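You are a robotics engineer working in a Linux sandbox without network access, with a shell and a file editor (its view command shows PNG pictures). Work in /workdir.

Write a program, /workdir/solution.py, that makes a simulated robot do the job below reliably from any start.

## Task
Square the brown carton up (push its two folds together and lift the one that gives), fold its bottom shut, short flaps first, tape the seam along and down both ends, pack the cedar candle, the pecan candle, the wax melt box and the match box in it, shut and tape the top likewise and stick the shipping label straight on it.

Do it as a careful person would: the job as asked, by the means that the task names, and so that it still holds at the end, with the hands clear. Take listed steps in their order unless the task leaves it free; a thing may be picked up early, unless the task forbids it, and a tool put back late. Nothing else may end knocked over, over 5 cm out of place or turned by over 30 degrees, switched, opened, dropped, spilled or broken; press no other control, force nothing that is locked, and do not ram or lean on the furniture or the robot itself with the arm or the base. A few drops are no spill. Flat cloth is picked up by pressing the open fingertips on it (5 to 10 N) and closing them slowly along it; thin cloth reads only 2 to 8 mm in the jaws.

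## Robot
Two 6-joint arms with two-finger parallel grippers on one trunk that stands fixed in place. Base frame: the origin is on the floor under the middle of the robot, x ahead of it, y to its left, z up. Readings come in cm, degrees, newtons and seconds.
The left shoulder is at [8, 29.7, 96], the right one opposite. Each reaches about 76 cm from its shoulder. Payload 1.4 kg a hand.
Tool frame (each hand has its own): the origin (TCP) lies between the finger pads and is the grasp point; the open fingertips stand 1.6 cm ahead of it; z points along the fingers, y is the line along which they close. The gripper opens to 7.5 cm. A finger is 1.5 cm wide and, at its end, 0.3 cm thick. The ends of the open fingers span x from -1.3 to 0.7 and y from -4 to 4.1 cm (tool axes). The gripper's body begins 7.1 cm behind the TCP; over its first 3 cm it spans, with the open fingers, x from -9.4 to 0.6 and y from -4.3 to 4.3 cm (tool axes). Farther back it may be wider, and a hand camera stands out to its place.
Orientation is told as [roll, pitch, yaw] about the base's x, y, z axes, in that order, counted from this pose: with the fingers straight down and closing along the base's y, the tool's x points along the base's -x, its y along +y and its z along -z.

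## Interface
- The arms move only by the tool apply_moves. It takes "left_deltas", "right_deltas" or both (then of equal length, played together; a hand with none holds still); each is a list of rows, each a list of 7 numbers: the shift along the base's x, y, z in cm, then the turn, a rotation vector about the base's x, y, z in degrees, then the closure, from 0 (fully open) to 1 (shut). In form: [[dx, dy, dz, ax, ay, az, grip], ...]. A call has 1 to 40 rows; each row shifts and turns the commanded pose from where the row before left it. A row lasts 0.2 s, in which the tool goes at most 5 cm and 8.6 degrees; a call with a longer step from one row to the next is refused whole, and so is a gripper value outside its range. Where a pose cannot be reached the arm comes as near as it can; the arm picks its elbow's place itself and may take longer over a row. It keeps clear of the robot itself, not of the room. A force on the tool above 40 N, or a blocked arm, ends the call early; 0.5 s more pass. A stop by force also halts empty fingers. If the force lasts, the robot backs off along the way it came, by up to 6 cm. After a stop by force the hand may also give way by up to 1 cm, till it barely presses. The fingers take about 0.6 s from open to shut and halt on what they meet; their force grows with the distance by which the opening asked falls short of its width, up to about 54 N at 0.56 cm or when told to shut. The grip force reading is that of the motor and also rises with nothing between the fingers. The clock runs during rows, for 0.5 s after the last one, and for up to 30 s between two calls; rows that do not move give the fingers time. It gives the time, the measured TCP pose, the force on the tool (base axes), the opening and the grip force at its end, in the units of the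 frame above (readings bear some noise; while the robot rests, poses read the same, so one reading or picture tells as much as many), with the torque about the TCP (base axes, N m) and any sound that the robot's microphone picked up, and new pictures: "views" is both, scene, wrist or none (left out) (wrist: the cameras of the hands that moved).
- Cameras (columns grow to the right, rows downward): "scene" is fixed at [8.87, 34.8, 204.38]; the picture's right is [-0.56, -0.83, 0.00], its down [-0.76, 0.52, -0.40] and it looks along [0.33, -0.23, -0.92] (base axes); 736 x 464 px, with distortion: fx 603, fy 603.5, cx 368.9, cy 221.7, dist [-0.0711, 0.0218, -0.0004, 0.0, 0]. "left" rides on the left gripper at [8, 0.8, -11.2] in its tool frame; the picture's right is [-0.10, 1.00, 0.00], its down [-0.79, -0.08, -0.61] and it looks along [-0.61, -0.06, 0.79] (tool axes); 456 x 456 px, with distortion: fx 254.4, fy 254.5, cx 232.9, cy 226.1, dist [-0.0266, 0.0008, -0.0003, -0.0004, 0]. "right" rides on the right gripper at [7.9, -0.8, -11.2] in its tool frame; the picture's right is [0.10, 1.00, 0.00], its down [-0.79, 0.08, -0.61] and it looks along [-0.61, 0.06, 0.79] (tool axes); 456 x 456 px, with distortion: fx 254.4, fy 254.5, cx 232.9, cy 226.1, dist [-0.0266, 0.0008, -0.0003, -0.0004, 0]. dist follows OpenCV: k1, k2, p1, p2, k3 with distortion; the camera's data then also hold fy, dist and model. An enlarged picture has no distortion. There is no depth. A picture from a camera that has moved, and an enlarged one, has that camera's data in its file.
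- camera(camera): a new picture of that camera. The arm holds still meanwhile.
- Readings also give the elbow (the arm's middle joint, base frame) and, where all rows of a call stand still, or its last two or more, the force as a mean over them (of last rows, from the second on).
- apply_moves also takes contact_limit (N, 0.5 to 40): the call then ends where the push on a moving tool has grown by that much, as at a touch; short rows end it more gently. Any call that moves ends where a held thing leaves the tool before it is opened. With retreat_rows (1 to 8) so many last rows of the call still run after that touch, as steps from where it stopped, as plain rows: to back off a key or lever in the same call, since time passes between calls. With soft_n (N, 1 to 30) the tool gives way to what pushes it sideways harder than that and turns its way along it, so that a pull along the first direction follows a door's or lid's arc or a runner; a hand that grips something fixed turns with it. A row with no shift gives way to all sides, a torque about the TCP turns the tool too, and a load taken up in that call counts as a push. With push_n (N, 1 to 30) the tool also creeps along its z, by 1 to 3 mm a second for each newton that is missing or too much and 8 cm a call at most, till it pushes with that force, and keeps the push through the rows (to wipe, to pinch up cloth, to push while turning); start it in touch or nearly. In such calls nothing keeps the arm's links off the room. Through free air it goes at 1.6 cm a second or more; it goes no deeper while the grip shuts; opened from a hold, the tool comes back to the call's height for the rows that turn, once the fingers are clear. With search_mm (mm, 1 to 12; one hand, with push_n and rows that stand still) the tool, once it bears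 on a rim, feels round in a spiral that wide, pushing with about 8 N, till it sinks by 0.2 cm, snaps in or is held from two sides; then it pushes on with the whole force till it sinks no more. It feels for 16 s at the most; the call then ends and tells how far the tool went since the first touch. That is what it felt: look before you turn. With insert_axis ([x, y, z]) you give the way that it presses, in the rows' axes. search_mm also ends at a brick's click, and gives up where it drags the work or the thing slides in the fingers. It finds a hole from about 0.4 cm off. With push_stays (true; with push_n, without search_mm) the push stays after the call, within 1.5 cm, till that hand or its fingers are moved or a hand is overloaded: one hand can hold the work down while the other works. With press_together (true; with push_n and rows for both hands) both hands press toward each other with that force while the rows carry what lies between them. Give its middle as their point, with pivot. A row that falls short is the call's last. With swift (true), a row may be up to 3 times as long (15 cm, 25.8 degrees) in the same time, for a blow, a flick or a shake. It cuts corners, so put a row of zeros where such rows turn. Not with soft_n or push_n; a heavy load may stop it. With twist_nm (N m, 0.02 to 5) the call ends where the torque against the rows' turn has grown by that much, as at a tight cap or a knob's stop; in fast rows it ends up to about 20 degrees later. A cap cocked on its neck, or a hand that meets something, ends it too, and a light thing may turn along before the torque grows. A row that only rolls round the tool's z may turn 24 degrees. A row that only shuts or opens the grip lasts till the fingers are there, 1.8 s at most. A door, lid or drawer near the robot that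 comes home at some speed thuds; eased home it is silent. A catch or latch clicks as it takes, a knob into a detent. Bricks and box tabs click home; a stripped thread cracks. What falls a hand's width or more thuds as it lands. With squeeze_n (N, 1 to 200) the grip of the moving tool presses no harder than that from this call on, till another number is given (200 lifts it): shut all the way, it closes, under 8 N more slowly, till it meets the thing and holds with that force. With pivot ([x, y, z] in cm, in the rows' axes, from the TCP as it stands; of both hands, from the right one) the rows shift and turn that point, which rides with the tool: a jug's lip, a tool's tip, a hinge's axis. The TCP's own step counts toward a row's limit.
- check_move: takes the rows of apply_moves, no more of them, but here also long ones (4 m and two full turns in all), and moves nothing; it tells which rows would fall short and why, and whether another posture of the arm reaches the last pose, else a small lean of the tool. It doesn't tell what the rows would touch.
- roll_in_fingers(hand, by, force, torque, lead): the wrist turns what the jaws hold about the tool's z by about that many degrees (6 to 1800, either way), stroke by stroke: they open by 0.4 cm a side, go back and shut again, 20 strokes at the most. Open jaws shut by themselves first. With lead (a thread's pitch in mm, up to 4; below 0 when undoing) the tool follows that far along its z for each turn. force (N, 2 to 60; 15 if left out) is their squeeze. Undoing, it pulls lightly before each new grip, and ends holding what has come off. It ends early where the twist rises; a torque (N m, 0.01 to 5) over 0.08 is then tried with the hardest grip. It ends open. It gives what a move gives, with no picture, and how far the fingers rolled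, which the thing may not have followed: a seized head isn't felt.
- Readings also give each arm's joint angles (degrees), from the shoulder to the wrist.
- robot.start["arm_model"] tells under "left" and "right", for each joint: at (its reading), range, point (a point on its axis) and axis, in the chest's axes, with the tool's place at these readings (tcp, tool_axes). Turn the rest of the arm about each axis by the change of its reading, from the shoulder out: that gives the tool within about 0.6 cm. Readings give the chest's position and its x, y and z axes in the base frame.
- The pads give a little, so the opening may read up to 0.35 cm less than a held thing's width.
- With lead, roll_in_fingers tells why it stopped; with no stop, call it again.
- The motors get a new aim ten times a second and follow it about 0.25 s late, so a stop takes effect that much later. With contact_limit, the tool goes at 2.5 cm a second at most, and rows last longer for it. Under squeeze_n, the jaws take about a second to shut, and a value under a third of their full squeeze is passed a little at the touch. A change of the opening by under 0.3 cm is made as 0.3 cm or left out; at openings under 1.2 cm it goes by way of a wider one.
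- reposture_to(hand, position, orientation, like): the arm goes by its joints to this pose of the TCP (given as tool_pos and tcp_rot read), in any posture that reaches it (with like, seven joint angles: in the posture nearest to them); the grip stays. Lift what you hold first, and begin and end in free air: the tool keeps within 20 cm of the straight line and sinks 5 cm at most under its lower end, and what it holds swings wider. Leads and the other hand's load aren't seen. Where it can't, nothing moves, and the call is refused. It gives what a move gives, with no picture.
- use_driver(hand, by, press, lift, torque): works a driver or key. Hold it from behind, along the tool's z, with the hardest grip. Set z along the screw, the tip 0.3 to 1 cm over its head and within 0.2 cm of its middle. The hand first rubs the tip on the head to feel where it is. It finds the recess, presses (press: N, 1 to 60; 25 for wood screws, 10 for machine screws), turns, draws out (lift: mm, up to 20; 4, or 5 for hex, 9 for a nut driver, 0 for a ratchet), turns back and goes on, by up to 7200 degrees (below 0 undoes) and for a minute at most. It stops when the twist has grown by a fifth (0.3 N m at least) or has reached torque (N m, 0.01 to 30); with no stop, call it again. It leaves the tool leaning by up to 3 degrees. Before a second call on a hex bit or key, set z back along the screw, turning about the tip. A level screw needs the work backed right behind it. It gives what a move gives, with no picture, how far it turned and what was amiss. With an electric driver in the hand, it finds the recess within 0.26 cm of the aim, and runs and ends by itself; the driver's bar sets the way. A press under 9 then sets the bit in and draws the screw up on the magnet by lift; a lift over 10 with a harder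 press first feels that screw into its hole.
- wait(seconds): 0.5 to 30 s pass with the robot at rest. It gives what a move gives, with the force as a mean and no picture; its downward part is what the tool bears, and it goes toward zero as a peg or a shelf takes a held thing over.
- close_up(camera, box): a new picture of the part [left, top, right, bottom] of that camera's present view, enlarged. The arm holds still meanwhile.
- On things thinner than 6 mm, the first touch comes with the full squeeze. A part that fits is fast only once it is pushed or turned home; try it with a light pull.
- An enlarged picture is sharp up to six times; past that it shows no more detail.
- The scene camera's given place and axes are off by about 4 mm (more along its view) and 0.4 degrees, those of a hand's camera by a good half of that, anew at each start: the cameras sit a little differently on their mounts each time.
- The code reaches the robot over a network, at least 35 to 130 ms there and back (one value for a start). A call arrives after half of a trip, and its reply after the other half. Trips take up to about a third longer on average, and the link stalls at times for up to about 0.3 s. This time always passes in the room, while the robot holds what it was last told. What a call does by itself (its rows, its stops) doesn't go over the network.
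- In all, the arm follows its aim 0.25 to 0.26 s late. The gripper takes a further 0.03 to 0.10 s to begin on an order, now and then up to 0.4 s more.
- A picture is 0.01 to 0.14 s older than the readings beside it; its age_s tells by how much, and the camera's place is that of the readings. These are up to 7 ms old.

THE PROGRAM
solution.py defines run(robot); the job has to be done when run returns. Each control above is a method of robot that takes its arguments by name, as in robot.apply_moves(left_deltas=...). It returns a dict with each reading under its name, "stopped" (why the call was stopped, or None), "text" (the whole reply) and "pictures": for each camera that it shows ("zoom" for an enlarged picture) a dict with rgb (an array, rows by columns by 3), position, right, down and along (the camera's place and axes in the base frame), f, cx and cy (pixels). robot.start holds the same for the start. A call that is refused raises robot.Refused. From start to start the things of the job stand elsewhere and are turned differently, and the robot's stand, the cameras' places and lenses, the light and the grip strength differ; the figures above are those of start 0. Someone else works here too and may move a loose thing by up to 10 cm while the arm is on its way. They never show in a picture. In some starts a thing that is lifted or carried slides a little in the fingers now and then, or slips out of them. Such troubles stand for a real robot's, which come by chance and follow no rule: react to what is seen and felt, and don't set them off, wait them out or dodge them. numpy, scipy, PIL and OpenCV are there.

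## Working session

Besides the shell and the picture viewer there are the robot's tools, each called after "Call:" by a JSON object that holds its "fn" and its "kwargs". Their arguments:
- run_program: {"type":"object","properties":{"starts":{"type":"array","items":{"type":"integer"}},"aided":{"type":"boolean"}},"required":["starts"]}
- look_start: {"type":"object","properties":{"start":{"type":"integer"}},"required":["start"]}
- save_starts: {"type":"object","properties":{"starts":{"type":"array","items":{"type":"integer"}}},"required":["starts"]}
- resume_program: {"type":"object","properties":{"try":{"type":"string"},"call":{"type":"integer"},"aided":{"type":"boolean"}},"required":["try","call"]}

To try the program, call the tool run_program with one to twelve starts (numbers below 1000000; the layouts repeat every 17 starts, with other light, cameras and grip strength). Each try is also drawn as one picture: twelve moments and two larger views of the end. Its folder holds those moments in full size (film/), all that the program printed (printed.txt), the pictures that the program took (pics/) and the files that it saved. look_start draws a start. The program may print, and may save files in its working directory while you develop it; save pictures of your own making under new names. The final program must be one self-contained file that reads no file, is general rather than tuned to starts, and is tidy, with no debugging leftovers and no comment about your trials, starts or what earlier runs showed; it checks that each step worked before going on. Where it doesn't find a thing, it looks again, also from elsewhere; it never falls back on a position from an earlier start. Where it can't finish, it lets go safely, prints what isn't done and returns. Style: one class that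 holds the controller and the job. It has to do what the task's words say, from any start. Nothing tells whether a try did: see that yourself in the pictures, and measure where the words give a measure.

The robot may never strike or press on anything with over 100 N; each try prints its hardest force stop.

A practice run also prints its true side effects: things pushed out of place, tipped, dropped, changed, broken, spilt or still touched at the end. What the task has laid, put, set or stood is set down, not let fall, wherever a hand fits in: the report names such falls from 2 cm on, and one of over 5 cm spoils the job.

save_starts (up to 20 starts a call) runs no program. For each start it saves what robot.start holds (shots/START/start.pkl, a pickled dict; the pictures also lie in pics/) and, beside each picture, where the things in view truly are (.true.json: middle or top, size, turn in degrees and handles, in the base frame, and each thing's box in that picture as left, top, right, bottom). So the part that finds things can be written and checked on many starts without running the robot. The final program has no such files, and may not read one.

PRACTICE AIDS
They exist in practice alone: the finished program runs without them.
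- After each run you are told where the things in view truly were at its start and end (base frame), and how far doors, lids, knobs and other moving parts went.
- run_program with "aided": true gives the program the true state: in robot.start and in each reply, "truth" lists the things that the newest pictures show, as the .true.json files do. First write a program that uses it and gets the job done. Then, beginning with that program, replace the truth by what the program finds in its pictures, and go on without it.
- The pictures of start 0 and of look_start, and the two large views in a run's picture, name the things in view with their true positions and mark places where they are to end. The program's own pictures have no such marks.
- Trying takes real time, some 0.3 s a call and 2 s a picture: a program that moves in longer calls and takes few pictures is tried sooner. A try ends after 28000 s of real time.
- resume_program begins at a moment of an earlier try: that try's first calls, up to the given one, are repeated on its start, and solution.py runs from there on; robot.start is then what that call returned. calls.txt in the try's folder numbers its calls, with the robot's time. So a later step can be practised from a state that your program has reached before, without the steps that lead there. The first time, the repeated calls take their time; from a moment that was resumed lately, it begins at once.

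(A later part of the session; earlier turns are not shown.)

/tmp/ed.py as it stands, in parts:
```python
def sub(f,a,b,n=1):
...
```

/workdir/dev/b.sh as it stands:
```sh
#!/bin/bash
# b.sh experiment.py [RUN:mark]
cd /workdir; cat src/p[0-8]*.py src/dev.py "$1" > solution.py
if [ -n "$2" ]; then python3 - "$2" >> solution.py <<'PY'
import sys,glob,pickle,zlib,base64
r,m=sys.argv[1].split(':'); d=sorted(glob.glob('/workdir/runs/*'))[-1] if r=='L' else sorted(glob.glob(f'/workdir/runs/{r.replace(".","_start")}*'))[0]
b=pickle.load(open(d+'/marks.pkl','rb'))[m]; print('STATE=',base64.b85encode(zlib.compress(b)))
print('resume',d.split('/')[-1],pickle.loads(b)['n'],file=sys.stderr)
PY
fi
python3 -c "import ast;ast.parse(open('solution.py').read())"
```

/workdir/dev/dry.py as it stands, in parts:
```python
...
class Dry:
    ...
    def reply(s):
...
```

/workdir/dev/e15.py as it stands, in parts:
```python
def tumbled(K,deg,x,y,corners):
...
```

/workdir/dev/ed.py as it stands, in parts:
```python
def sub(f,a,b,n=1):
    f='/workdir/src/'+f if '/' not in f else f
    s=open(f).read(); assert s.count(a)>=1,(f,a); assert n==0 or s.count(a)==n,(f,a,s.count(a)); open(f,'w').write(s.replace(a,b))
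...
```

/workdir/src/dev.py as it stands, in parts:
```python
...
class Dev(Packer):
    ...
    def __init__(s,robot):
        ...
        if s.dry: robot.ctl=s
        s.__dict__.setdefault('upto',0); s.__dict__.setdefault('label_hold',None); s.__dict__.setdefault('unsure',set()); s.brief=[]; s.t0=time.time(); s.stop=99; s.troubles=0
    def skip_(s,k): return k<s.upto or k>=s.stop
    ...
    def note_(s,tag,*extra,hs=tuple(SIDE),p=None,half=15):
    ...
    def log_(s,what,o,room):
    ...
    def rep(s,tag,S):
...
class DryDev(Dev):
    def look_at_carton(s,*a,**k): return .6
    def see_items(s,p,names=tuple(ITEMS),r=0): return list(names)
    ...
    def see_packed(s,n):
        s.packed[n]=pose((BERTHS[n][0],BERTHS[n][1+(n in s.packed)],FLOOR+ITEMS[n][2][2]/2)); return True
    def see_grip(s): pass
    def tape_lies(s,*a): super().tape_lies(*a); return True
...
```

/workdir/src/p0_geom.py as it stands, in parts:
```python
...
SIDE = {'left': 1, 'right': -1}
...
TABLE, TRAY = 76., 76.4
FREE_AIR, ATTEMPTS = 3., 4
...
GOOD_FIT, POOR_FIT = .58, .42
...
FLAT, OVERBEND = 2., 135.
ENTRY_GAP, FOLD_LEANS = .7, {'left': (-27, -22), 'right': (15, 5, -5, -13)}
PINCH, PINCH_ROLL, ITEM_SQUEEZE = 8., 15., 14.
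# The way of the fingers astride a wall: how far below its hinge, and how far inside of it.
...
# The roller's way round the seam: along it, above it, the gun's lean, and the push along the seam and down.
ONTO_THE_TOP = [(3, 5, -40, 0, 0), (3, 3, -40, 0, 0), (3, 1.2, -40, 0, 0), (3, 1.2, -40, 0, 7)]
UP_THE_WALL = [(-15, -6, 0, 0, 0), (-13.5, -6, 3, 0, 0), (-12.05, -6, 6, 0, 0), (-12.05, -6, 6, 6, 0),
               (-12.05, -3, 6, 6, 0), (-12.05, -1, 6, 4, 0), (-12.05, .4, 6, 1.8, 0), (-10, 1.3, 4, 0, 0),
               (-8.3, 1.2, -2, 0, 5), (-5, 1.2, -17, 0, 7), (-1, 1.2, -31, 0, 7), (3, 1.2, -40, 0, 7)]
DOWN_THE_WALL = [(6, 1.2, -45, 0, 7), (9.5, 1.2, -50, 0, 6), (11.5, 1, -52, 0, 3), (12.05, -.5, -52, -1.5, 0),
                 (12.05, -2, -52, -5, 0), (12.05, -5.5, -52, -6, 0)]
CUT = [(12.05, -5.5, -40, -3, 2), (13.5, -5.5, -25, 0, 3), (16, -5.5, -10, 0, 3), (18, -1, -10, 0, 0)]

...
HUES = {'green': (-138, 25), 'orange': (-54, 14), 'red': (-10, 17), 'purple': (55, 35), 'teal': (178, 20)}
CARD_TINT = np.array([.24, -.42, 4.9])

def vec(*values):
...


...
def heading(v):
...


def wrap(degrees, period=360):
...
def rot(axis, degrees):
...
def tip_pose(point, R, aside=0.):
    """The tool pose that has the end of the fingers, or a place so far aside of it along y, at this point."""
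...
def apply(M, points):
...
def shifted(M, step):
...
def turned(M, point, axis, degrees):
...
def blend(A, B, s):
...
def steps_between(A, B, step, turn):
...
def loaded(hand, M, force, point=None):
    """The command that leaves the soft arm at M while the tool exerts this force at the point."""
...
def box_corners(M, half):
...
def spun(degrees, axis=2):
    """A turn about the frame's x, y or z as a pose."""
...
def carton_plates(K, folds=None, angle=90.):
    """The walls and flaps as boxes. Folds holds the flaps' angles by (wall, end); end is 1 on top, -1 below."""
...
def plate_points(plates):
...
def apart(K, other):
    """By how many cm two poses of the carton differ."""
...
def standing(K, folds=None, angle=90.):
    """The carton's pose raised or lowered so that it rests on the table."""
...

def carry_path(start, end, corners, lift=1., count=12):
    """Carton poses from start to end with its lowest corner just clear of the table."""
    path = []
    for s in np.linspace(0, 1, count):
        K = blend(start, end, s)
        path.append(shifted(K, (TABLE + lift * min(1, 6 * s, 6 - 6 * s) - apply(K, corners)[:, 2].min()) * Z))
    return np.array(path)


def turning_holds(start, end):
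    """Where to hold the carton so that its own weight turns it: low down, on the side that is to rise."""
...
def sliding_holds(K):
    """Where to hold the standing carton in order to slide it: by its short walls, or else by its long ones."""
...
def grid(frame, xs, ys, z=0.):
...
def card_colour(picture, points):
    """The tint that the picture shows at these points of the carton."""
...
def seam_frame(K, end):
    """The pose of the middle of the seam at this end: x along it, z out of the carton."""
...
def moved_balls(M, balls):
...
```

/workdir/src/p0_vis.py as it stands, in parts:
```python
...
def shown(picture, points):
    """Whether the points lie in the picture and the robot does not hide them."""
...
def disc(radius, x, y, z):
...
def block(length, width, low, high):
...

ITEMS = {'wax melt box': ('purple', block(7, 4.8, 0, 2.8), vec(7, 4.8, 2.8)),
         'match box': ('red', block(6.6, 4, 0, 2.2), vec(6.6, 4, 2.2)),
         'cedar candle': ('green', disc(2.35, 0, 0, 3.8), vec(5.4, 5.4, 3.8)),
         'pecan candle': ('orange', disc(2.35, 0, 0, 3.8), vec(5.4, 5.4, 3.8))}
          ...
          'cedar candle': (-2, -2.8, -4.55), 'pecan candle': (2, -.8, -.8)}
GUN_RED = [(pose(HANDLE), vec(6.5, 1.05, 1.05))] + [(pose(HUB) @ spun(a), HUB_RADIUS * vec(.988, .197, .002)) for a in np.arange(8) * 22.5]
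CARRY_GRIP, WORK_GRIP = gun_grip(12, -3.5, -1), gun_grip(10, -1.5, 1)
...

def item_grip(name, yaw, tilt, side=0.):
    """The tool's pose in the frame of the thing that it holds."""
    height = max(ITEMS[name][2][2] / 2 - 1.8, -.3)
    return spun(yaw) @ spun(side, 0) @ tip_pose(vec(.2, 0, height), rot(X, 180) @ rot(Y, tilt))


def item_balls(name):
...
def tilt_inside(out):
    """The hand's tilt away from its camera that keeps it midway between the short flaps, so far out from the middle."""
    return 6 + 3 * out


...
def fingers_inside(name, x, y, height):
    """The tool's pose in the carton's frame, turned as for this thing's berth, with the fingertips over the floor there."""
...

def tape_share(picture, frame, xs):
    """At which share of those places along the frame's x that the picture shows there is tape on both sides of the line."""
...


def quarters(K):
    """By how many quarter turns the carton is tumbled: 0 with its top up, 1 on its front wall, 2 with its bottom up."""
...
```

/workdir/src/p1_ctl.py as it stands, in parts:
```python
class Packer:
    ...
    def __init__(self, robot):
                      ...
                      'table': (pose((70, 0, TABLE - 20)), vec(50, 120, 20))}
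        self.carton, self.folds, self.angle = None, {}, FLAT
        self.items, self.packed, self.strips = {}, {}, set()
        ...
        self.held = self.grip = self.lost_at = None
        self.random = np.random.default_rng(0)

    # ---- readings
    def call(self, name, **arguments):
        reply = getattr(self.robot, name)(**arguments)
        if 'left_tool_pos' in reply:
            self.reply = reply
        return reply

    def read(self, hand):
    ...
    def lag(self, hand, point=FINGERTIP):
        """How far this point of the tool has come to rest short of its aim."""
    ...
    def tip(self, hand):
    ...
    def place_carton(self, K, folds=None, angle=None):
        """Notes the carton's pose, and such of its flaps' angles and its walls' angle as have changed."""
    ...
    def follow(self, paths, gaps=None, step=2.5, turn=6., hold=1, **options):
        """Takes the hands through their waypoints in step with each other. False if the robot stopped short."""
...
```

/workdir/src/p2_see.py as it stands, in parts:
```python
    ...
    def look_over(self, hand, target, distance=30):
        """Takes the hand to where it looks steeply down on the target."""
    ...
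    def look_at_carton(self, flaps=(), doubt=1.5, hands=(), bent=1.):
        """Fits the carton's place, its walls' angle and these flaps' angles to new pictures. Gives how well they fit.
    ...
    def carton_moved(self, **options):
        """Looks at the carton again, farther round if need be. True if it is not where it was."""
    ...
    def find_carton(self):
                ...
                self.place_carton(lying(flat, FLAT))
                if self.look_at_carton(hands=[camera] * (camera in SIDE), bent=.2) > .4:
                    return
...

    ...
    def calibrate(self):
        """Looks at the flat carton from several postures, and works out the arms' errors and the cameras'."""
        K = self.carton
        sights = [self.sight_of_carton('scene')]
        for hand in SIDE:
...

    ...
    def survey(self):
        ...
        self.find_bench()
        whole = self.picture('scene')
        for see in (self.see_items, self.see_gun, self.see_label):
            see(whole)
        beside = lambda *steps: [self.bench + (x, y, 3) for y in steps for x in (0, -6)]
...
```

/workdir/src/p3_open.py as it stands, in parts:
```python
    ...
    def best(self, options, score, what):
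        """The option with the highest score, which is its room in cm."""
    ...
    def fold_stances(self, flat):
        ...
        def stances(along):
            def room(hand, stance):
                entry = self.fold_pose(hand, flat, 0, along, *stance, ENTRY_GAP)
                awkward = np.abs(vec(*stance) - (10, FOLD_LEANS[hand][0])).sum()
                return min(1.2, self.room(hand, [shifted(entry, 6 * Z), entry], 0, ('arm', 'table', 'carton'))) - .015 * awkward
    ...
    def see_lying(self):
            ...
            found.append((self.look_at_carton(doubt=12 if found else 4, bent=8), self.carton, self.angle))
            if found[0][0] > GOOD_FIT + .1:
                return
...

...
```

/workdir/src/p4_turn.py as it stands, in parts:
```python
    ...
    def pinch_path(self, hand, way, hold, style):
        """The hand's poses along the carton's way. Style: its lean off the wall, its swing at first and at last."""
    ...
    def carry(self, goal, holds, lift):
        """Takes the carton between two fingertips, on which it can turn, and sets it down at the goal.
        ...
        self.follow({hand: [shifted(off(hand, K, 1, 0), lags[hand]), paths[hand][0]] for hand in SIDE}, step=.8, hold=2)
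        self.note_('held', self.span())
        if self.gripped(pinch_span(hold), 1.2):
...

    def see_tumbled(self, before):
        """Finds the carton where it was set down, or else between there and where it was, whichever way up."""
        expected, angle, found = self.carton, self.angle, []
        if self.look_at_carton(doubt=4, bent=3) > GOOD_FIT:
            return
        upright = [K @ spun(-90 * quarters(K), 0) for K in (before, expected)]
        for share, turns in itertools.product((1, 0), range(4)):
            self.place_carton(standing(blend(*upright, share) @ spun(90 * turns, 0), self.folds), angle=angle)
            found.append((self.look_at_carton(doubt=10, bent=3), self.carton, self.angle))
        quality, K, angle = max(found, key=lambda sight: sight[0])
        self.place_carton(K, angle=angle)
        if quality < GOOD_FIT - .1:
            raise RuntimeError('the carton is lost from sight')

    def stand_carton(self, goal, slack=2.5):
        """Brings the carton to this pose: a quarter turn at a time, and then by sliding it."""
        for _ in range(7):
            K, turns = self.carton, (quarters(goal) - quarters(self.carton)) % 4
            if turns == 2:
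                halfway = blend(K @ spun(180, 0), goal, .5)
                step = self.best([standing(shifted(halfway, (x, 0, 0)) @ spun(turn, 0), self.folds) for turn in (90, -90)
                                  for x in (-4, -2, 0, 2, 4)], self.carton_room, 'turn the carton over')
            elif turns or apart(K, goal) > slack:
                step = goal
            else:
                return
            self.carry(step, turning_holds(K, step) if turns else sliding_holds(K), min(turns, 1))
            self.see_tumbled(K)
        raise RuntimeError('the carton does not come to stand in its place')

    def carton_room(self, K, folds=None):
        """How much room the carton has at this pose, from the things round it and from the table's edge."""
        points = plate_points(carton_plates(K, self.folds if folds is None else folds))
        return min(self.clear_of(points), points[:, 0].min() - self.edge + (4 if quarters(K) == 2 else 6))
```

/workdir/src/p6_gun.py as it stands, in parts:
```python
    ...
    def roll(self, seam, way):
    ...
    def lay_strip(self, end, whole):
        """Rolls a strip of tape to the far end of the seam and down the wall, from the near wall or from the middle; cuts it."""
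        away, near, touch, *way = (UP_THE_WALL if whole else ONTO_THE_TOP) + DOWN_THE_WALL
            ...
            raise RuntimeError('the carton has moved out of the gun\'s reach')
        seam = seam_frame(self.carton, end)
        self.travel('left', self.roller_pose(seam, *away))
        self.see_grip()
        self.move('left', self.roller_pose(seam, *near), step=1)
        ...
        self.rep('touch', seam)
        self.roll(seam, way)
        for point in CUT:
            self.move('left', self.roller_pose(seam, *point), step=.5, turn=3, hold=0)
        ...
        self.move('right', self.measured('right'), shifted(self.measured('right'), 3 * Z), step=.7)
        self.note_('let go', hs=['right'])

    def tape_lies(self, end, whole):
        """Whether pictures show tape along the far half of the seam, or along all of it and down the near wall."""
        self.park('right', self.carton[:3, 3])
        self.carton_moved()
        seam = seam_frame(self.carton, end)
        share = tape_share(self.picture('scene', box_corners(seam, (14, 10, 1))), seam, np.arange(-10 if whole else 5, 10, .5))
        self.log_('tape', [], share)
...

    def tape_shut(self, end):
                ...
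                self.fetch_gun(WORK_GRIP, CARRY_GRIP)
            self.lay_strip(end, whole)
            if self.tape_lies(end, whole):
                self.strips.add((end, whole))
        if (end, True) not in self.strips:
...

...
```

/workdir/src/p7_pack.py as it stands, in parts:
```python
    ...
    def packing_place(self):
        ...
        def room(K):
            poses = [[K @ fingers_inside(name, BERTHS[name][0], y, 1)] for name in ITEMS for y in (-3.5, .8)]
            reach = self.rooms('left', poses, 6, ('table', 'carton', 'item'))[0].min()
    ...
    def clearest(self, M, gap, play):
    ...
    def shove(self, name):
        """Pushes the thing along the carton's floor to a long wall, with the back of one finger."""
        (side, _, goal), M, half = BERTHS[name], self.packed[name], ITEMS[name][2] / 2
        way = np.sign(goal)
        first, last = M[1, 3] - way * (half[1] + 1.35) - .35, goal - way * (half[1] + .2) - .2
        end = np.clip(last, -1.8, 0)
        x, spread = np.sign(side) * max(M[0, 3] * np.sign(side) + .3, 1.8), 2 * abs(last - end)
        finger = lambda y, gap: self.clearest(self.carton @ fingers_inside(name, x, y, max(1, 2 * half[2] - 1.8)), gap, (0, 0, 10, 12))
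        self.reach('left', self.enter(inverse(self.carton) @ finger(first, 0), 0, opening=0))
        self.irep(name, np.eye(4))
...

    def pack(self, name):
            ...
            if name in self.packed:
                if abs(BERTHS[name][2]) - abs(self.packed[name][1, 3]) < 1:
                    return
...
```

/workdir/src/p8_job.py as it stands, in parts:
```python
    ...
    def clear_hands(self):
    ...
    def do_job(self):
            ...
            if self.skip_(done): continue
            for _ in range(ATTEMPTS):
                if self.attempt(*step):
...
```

View /workdir/dev/gun.png

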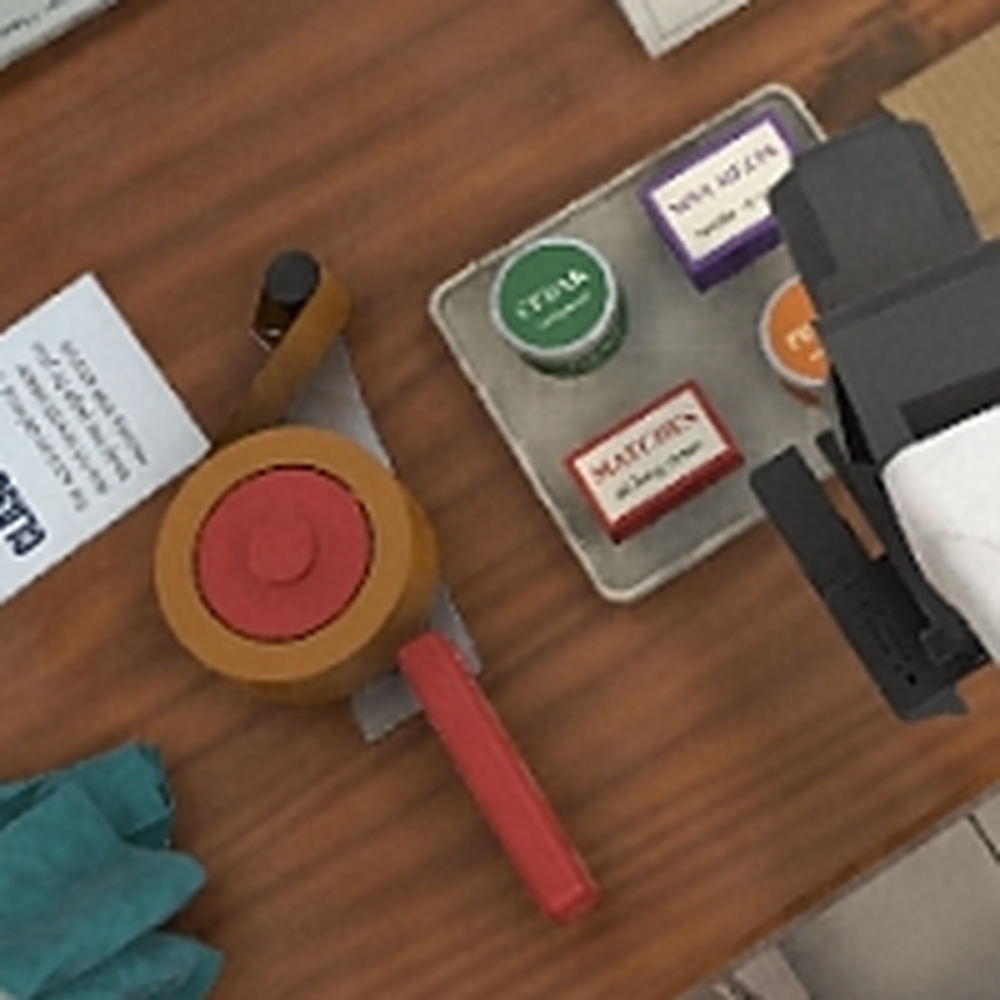

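```bash
cd /workdir; cat > /tmp/e.py <<'E'
exec(open('/workdir/dev/ed.py').read())
g='p0_geom.py'
sub(g,'[.24, -.42, 4.9]','[.21, -.33, 4.8]')
sub(g,"'right': (15, 5, -5, -13)}","'right': (-5, -13, 5)}")
sub(g,"PINCH, PINCH_ROLL, ITEM_SQUEEZE = 8., 15., 14.","PINCH, LIGHT_PINCH, PINCH_ROLL, ITEM_SQUEEZE = 8., 6., 15., 14.")
sub(g,"(3, 1.2, -40, 0, 0), (3, 1.2, -40, 0, 7)]","(3, 1.2, -40, 0, 0), (3, 1.2, -40, 0, 8)]")
sub(g,"(-8.3, 1.2, -2, 0, 5), (-5, 1.2, -17, 0, 7), (-1, 1.2, -31, 0, 7), (3, 1.2, -40, 0, 7)]","(-8.5, 1.2, -1, 0, 8), (-6.8, 1.2, -9, 0, 10), (-5, 1.2, -17, 0, 10), (-1, 1.2, -31, 0, 10), (3, 1.2, -40, 0, 9)]")
sub(g,"[(6, 1.2, -45, 0, 7), (9.5, 1.2, -50, 0, 6),","[(6, 1.2, -45, 0, 8), (9.5, 1.2, -50, 0, 6.5),")
sub(g,"CUT = [(12.05, -5.5, -40, -3, 2), (13.5, -5.5, -25, 0, 3), (16, -5.5, -10, 0, 3), (18, -1, -10, 0, 0)]",
      "CUT = [(12.05, -5.2, -42, -6, 0), (12.2, -5, -31, -7, 0), (12.6, -5, -19, -7, 0), (16, -5, -15, 0, 0), (18, -1, -10, 0, 0)]")
rep(g,'carry_path','''
def carry_path(start, end, corners, lift=1., count=12):
    """Carton poses from start to end with its length level and its lowest corner just clear of the table."""
    path, yaw = [], wrap(heading(end[:, 0]) - heading(start[:, 0]))
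    for s in np.linspace(0, 1, count):
        K = blend(start, turned(end, end[:3, 3], Z, -yaw), s)
        K = turned(K, K[:3, 3], Z, s * yaw)
        path.append(shifted(K, (TABLE + lift * min(1, 6 * s, 6 - 6 * s) - apply(K, corners)[:, 2].min()) * Z))
    return np.array(path)
''')
# controller
sub('p1_ctl.py',"self.carton, self.folds, self.angle = None, {}, FLAT","self.carton, self.folds, self.angle, self.card = None, {}, FLAT, CARD_TINT")
sub('p1_ctl.py',"        self.random = np.random.default_rng(0)\n","        self.heard, self.setbacks, self.random = '', 0, np.random.default_rng(0)\n")
sub('p1_ctl.py',"""        if 'left_tool_pos' in reply:
""","""        self.heard += reply.get('heard') or ''
        if 'left_tool_pos' in reply:
""")
sub('p2_see.py',"bent=.2) > .4:","bent=.2) > GOOD_FIT:")
sub('p2_see.py',"""        whole = self.picture('scene')
""","""        whole = self.picture('scene')
        self.card = card_colour(whole, plate_points(carton_plates(self.carton, None, FLAT)))
""")
sub('p3_open.py',"if found[0][0] > GOOD_FIT + .1:","if found[0][0] > GOOD_FIT + .12:")
sub('p3_open.py',"awkward = np.abs(vec(*stance) - (10, FOLD_LEANS[hand][0])).sum()","awkward = np.abs(vec(*stance) - (10, np.roll(FOLD_LEANS[hand], -self.setbacks)[0])).sum()")
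# turning
t='p4_turn.py'
s=open('/workdir/src/'+t).read(); a=s.index("        K = self.carton\n        way, axle"); b=s.index("        self.note_('held'")
s=s[:a]+'''        K, push = self.carton, PINCH if self.strips else LIGHT_PINCH
        way, (axle, across) = carry_path(K, goal, corners, lift), (K @ hold)[:3, :2].T
        self.follow({hand: [off(hand, K, 1, 1)] for hand in SIDE}, step=1)
        lags = {hand: self.lag(hand) - axle * (self.lag(hand) @ axle) for hand in SIDE}
        for slack in (.12, .16, .2, .25, np.inf):
            paths = {hand: [loaded(hand, shifted(M, lags[hand]), -SIDE[hand] * push * (at @ hold)[:3, 0])
                            for at, M in zip(way, self.pinch_path(hand, way, hold, style[hand]))] for hand in SIDE}
            self.follow({hand: [shifted(off(hand, K, 1, 0), lags[hand]), paths[hand][0]] for hand in SIDE}, step=.8, hold=2)
            # Fingertips that do not face each other shear a carton that no tape holds square yet.
            skew = (self.tip('left') - self.tip('right')) @ across
            self.log_('skew', [], skew * 10)
            if self.strips or abs(skew) < slack:
                break
            lags = {hand: lags[hand] - SIDE[hand] * np.clip(skew, -1, 1) * .4 * across for hand in SIDE}
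            self.follow({hand: [shifted(off(hand, K, 1, standoff), lags[hand]) for standoff in (2, 1)] for hand in SIDE}, step=.8)
'''+s[b:]
open('/workdir/src/'+t,'w').write(s)
rep(t,'see_tumbled','''
    def see_tumbled(self, before):
        """Finds the carton where it is thought to be, or else near there or where it was before, turned and tumbled."""
        expected, angle, found = self.carton, self.angle, []
        if self.look_at_carton(doubt=4, bent=4) > GOOD_FIT:
            return
        self.place_carton(expected, angle=angle)
        self.clear_hands()
        ways_up = list(dict.fromkeys([quarters(expected), quarters(before), 0, 1, 2, 3]))
        for way_up, yaw, K in itertools.product(ways_up, (0, 60, -60), (expected, before)):
            guess = turned(K, K[:3, 3], Z, yaw) @ spun(90 * (way_up - quarters(K)), 0)
            self.place_carton(standing(guess, self.folds, angle), angle=angle)
            found.append((self.look_at_carton(doubt=10, bent=8) - .05 * ways_up.index(way_up), self.carton, self.angle))
            if found[-1][0] > GOOD_FIT + .07:
                break
        match, K, seen = max(found, key=lambda sight: sight[0])
        self.place_carton(K if match > POOR_FIT else expected, angle=seen if match > POOR_FIT else angle)
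        if match <= POOR_FIT:
            raise RuntimeError('the carton is lost from sight')
''')
rep(t,'stand_carton','''
    def stand_carton(self, goal, slack=2.5):
        """Brings the carton to this pose: a quarter turn at a time, and by sliding it. More exactly after a setback."""
        for moves in range(8):
            K, turns = self.carton, (quarters(goal) - quarters(self.carton)) % 4
            if turns == 2:
                halfway = blend(K @ spun(180, 0), goal, .5)
                step = self.best([standing(shifted(halfway, (x, 0, 0)) @ spun(turn, 0), self.folds) for turn in (90, -90)
                                  for x in (-4, -2, 0, 2, 4)], self.carton_room, 'turn the carton over')
            elif turns:
                step = goal
            elif apart(K, goal) > (1.2 if self.setbacks and not moves and slack <= 2.5 else slack):
                step = blend(K, goal, 1 / steps_between(K, goal, 30, 45))
            else:
                return
            self.carry(step, turning_holds(K, step) if turns else sliding_holds(K), min(turns, 1))
            self.see_tumbled(K)
        raise RuntimeError('the carton does not come to stand in its place')
''')
# taping
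p='p6_gun.py'
sub(p,'''from the near wall or from the middle; cuts it."""''','''from the near wall or from the middle, and cuts it.

        False if it was heard to snap on the way.
        """''')
sub(p,'''        self.roll(seam, way)
''','''        self.heard = ''
        self.roll(seam, way)
        unbroken = 'snap' not in self.heard
''')
sub(p,'''        self.note_('let go', hs=['right'])
''','''        self.note_('let go', hs=['right'])
        return unbroken
''')
sub(p,'''        seam = seam_frame(self.carton, end)
        share = tape_share(self.picture('scene', box_corners(seam, (14, 10, 1))), seam, np.arange(-10 if whole else 5, 10, .5))
''','''        seam, xs = seam_frame(self.carton, end), np.arange(-10 if whole else 5, 10, .5)
        picture = self.picture('scene', box_corners(seam, (14, 10, 1)))
        if shown(picture, grid(seam, xs, vec(-1, 1))).mean() < .7:
            self.look_over('right', seam[:3, 3], 24)
            picture = self.picture('right')
        share = tape_share(picture, seam, xs)
''')
sub(p,'''            self.lay_strip(end, whole)
            if self.tape_lies(end, whole):
''','''            if (self.lay_strip(end, whole) or self.setbacks > 1) and self.tape_lies(end, whole):
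''')
# job
sub('p8_job.py',"""            self.carton_moved()

    def attempt""","""            self.see_tumbled(self.carton)

    def attempt""")
sub('p8_job.py',"for _ in range(ATTEMPTS):","for self.setbacks in range(ATTEMPTS):")
sub('dev.py',"s.__dict__.setdefault('upto',0);","s.__dict__.setdefault('upto',0); s.__dict__.setdefault('card',CARD_TINT); s.heard=''; s.setbacks=0;")
sub('dev.py',"def look_at_carton(s,*a,**k): return .6","def look_at_carton(s,*a,**k): return .8")
# packing
v='p0_vis.py'
s=open('/workdir/src/'+v).read(); a=s.index("ITEMS = {"); b=s.index("GUN_RED =")
s=s[:a]+'''ITEMS = {'match box': ('red', block(6.6, 4, 0, 2.2), vec(6.6, 4, 2.2)),
         'wax melt box': ('purple', block(7, 4.8, 0, 2.8), vec(7, 4.8, 2.8)),
         'cedar candle': ('green', disc(2.35, 0, 0, 3.8), vec(5.4, 5.4, 3.8)),
         'pecan candle': ('orange', disc(2.35, 0, 0, 3.8), vec(5.4, 5.4, 3.8))}
# Where the goods go in the carton, clear of the short flaps' sweep: x and y as they are set down, and how far they are
# then pushed along y. The hand has room in the carton while its fingertips are no farther out along x than FARTHEST_OUT.
BERTHS = {'match box': (4.5, .3, 3.3), 'wax melt box': (-2.5, .3, 4.55),
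          'cedar candle': (2.15, -2.8, -1.75), 'pecan candle': (-2.25, -1.2, 0)}
FARTHEST_OUT = 2.5
'''+s[b:]
open('/workdir/src/'+v,'w').write(s)
rep(v,'item_grip','''
def item_grip(name, yaw, tilt, side=0.):
    """The tool's pose in the frame of the thing that it holds; off its middle if its berth is farther out than the hand gets."""
    back, height = max(abs(BERTHS[name][0]) - FARTHEST_OUT, 0), max(ITEMS[name][2][2] / 2 - 1.8, -.3)
    return spun(yaw) @ spun(side, 0) @ tip_pose(vec(.2 - back, 0, height), rot(X, 180) @ rot(Y, tilt))
''')
sub(v,"return 6 + 3 * out","return 6 + 3 * min(out, FARTHEST_OUT)")
sub(v,'''def tape_share(''','''def pushed_side(name, M):
    """Where a finger meets the thing, which lies at M in the carton, in order to push it on; and how far it has yet to go."""
    (x, y, far), balls = BERTHS[name], moved_balls(M, item_balls(name))
    way, half = np.sign(far), ITEMS[name][2][1] / 2
    at = np.sign(x) * np.clip(np.sign(x) * M[0, 3] + .3, 1.8, max(FARTHEST_OUT + .6, np.sign(x) * M[0, 3] - 2.2))
    side = M[1, 3] + ((at - M[0, 3]) * M[1, 0] - way * half) / max(M[0, 0], .6)
    return at, side, way * (y + far - way * half - side)


def tape_share('''.replace("(x, y, far), balls = BERTHS[name], moved_balls(M, item_balls(name))","x, y, far = BERTHS[name]"))
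k='p7_pack.py'
sub(k,"fingers_inside(name, BERTHS[name][0], y, 1)] for name in ITEMS","fingers_inside(name, np.sign(BERTHS[name][0]) * FARTHEST_OUT, y, 1)] for name in ITEMS")
sub(k,'''floor to a long wall, with the back of one finger."""
        (side, _, goal), M, half = BERTHS[name], self.packed[name], ITEMS[name][2] / 2
        way = np.sign(goal)
        first, last = M[1, 3] - way * (half[1] + 1.35) - .35, goal - way * (half[1] + .2) - .2
        end = np.clip(last, -1.8, 0)
        x, spread = np.sign(side) * max(M[0, 3] * np.sign(side) + .3, 1.8), 2 * abs(last - end)
        finger = lambda y, gap: self.clearest(self.carton @ fingers_inside(name, x, y, max(1, 2 * half[2] - 1.8)), gap, (0, 0, 10, 12))
''','''floor toward a long wall, with the back of one finger."""
        (x, side, far), way = pushed_side(name, self.packed[name]), np.sign(BERTHS[name][2])
        first, last = side - 1.35 * way - .35, side + (far - .2) * way - .2
        end = np.clip(last, -1.8, 0)
        spread, height = 2 * abs(last - end), max(1, ITEMS[name][2][2] - 1.8)
        finger = lambda y, gap: self.clearest(self.carton @ fingers_inside(name, x, y, height), gap, (0, 0, 10, 12))
''')
sub(k,"if abs(BERTHS[name][2]) - abs(self.packed[name][1, 3]) < 1:","if not BERTHS[name][2] or pushed_side(name, self.packed[name])[2] < .8 + .5 * self.setbacks:")
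sub('dev.py',"BERTHS[n][1+(n in s.packed)]","BERTHS[n][1]+BERTHS[n][2]*s.__dict__.setdefault('sh',[]).count(n)")
sub('dev.py',"FLOOR+ITEMS[n][2][2]/2)); return True","FLOOR+ITEMS[n][2][2]/2)); s.sh.append(n); return True")
E
python3 /tmp/e.py; dev/b.sh dev/full.py; time dev/dall.sh 0 8 10 14; grep -ah 's1=0/0' /tmp/d{0,8,10,14}.txt
```

```text
s1=0/0 s2=2/0 s3=23/0 s4=97/0 s5=187/0 s6=237/0 s7=262/0 s8=287/0 s9=304/0 s10=377/0 s11=453/0 s12=466/0 s13=488/0 s14=508/0 real 80
s1=0/0 s2=2/0 s3=23/0 s4=96/0 s5=185/0 s6=237/0 s7=262/0 s8=288/0 s9=304/0 s10=379/0 s11=457/0 s12=471/0 s13=494/0 s14=514/0 real 80
s1=0/0 s2=2/0 s3=24/0 s4=100/0 s5=190/0 s6=251/0 s7=288/0 s8=313/0 s9=329/0 s10=402/0 s11=480/0 s12=493/0 s13=515/0 s14=535/0 real 80
s1=0/0 s2=2/0 s3=24/0 s4=101/0 s5=189/0 s6=239/0 s7=264/0 s8=289/0 s9=304/0 s10=379/0 s11=455/0 s12=468/0 s13=491/0 s14=511/0 real 81
real	2m42.014s
user	5m3.443s
sys	0m15.225s
```

```bash
cd /workdir && ls && ls src dev | head -150 && wc -l src/*.py solution.py && cat dev/b.sh dev/dall.sh dev/full.py
```

```text
bak
dev
pics
runs
shots
solution.py
src
start0
dev:
FL.pkl
T0.pkl
T1.pkl
T10.pkl
T11.pkl
T12.pkl
T13.pkl
T14.pkl
T15.pkl
T16.pkl
T2.pkl
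T3.pkl
T4.pkl
T5.pkl
T6.pkl
T7.pkl
T8.pkl
T9.pkl
W.pkl
b.sh
board.png
cal.py
cal2.py
cal3.py
cal4.py
cal5.py
cal6.py
cl.py
core.py
cuts.py
cuts2.py
d.sh
dall.sh
dev_old.py
dry.py
e1.py
e10.py
e11.py
e12.py
e13.py
e14.py
e15.py
e16.py
e17.py
e18.py
e19.py
e2.py
e20.py
e21.py
e22.py
e23.py
e24.py
e3.py
e4.py
e5.py
e6.py
e7.py
e8.py
e9.py
ed.py
f1.py
f10.py
f2.py
f3.py
f4.py
f5.py
f6.py
f7.py
f8.py
f9.py
fik.py
full.py
g.py
g1.py
g2.py
g3.py
g4.py
g5.py
g6.py
gun.png
h1.py
lib.py
m0.png
m12.png
m6.png
mkset.py
mkset2.py
mont.py
near.py
o.png
o1.png
p3_pin.bak
part.py
pk.py
pk2.py
pk3.py
pk4.py
pk5.py
replay.py
rl.py
s2.py
s3.py
s4.py
s5.py
set.pkl
set080.pkl
show.py
srch.py
strips.py
t.py
tf.py
tools.py
tr.py
v1.py
v2.py
w1.py

src:
dev.py
p0_geom.py
p0_vis.py
p1_ctl.py
p2_see.py
p3_open.py
p4_turn.py
p5_fold.py
p6_gun.py
p7_pack.py
p8_job.py
   160 src/dev.py
   526 src/p0_geom.py
   359 src/p0_vis.py
   244 src/p1_ctl.py
   270 src/p2_see.py
   176 src/p3_open.py
   106 src/p4_turn.py
    89 src/p5_fold.py
   230 src/p6_gun.py
   194 src/p7_pack.py
   153 src/p8_job.py
  2510 solution.py
  5017 total
#!/bin/bash
# b.sh experiment.py [RUN:mark]
cd /workdir; cat src/p[0-8]*.py src/dev.py "$1" > solution.py
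if [ -n "$2" ]; then python3 - "$2" >> solution.py <<'PY'
import sys,glob,pickle,zlib,base64
r,m=sys.argv[1].split(':'); d=sorted(glob.glob('/workdir/runs/*'))[-1] if r=='L' else sorted(glob.glob(f'/workdir/runs/{r.replace(".","_start")}*'))[0]
b=pickle.load(open(d+'/marks.pkl','rb'))[m]; print('STATE=',base64.b85encode(zlib.compress(b)))
print('resume',d.split('/')[-1],pickle.loads(b)['n'],file=sys.stderr)
PY
fi
python3 -c "import ast;ast.parse(open('solution.py').read())"
#!/bin/bash
cp /workdir/solution.py /tmp/full.py
export OMP_NUM_THREADS=1 OPENBLAS_NUM_THREADS=1 SOL=/tmp/full.py
echo ${@:-$(seq 0 16)} | tr ' ' '\n' | xargs -P2 -I{} sh -c 'python3 /workdir/dev/dry.py {} -v > /tmp/d{}.txt 2>&1'
QUIET=True
def experiment(c):
    c.do_job()
```

```bash
cd /workdir && dev/b.sh dev/full.py && time dev/dall.sh 1 2 7 9 11 13 15 3; for i in 1 2 7 9 11 13 15 3; do echo == $i; grep -ah 's1=0/0' /tmp/d$i.txt | cut -c1-400; grep -aic 'trouble' /tmp/d$i.txt; done
```

```text
== 1
s1=0/0 s2=2/0 s3=23/0 s4=100/0 s5=190/0 s6=242/0 s7=268/0 s8=293/0 s9=309/0 s10=385/0 s11=463/0 s12=477/0 s13=499/0 s14=519/0 real 80
0
== 2
s1=0/0 s2=2/0 s3=24/0 s4=96/0 s5=184/0 s6=235/0 s7=260/0 s8=285/0 s9=300/0 s10=373/0 s11=449/0 s12=462/0 s13=484/0 s14=504/0 real 79
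0
== 7
s1=0/0 s2=2/0 s3=23/0 s4=96/0 s5=187/0 s6=236/0 s7=261/0 s8=287/0 s9=303/0 s10=376/0 s11=452/0 s12=465/0 s13=487/0 s14=507/0 real 80
0
== 9
s1=0/0 s2=2/0 s3=24/0 s4=96/0 s5=187/0 s6=238/0 s7=264/0 s8=289/0 s9=305/0 s10=382/0 s11=461/0 s12=475/0 s13=497/0 s14=517/0 real 80
0
== 11
s1=0/0 s2=2/0 s3=24/0 s4=99/0 s5=190/0 s6=241/0 s7=266/0 s8=292/0 s9=307/0 s10=380/0 s11=457/0 s12=470/0 s13=492/0 s14=512/0 real 81
0
== 13
s1=0/0 s2=2/0 s3=23/0 s4=96/0 s5=192/0 s6=243/0 s7=269/0 s8=295/0 s9=311/0 s10=384/0 s11=465/0 s12=480/0 s13=502/0 s14=522/0 real 80
0
== 15
s1=0/0 s2=2/0 s3=23/0 s4=101/0 s5=194/0 s6=244/0 s7=269/0 s8=294/0 s9=309/0 s10=382/0 s11=460/0 s12=474/0 s13=496/0 s14=516/0 real 80
0
== 3
s1=0/0 s2=2/0 s3=22/0 s4=95/0 s5=183/0 s6=232/0 s7=257/0 s8=282/0 s9=298/0 s10=370/0 s11=446/0 s12=459/0 s13=481/0 s14=501/0 real 79
0
real	5m22.876s
user	10m5.964s
sys	0m30.071s
```

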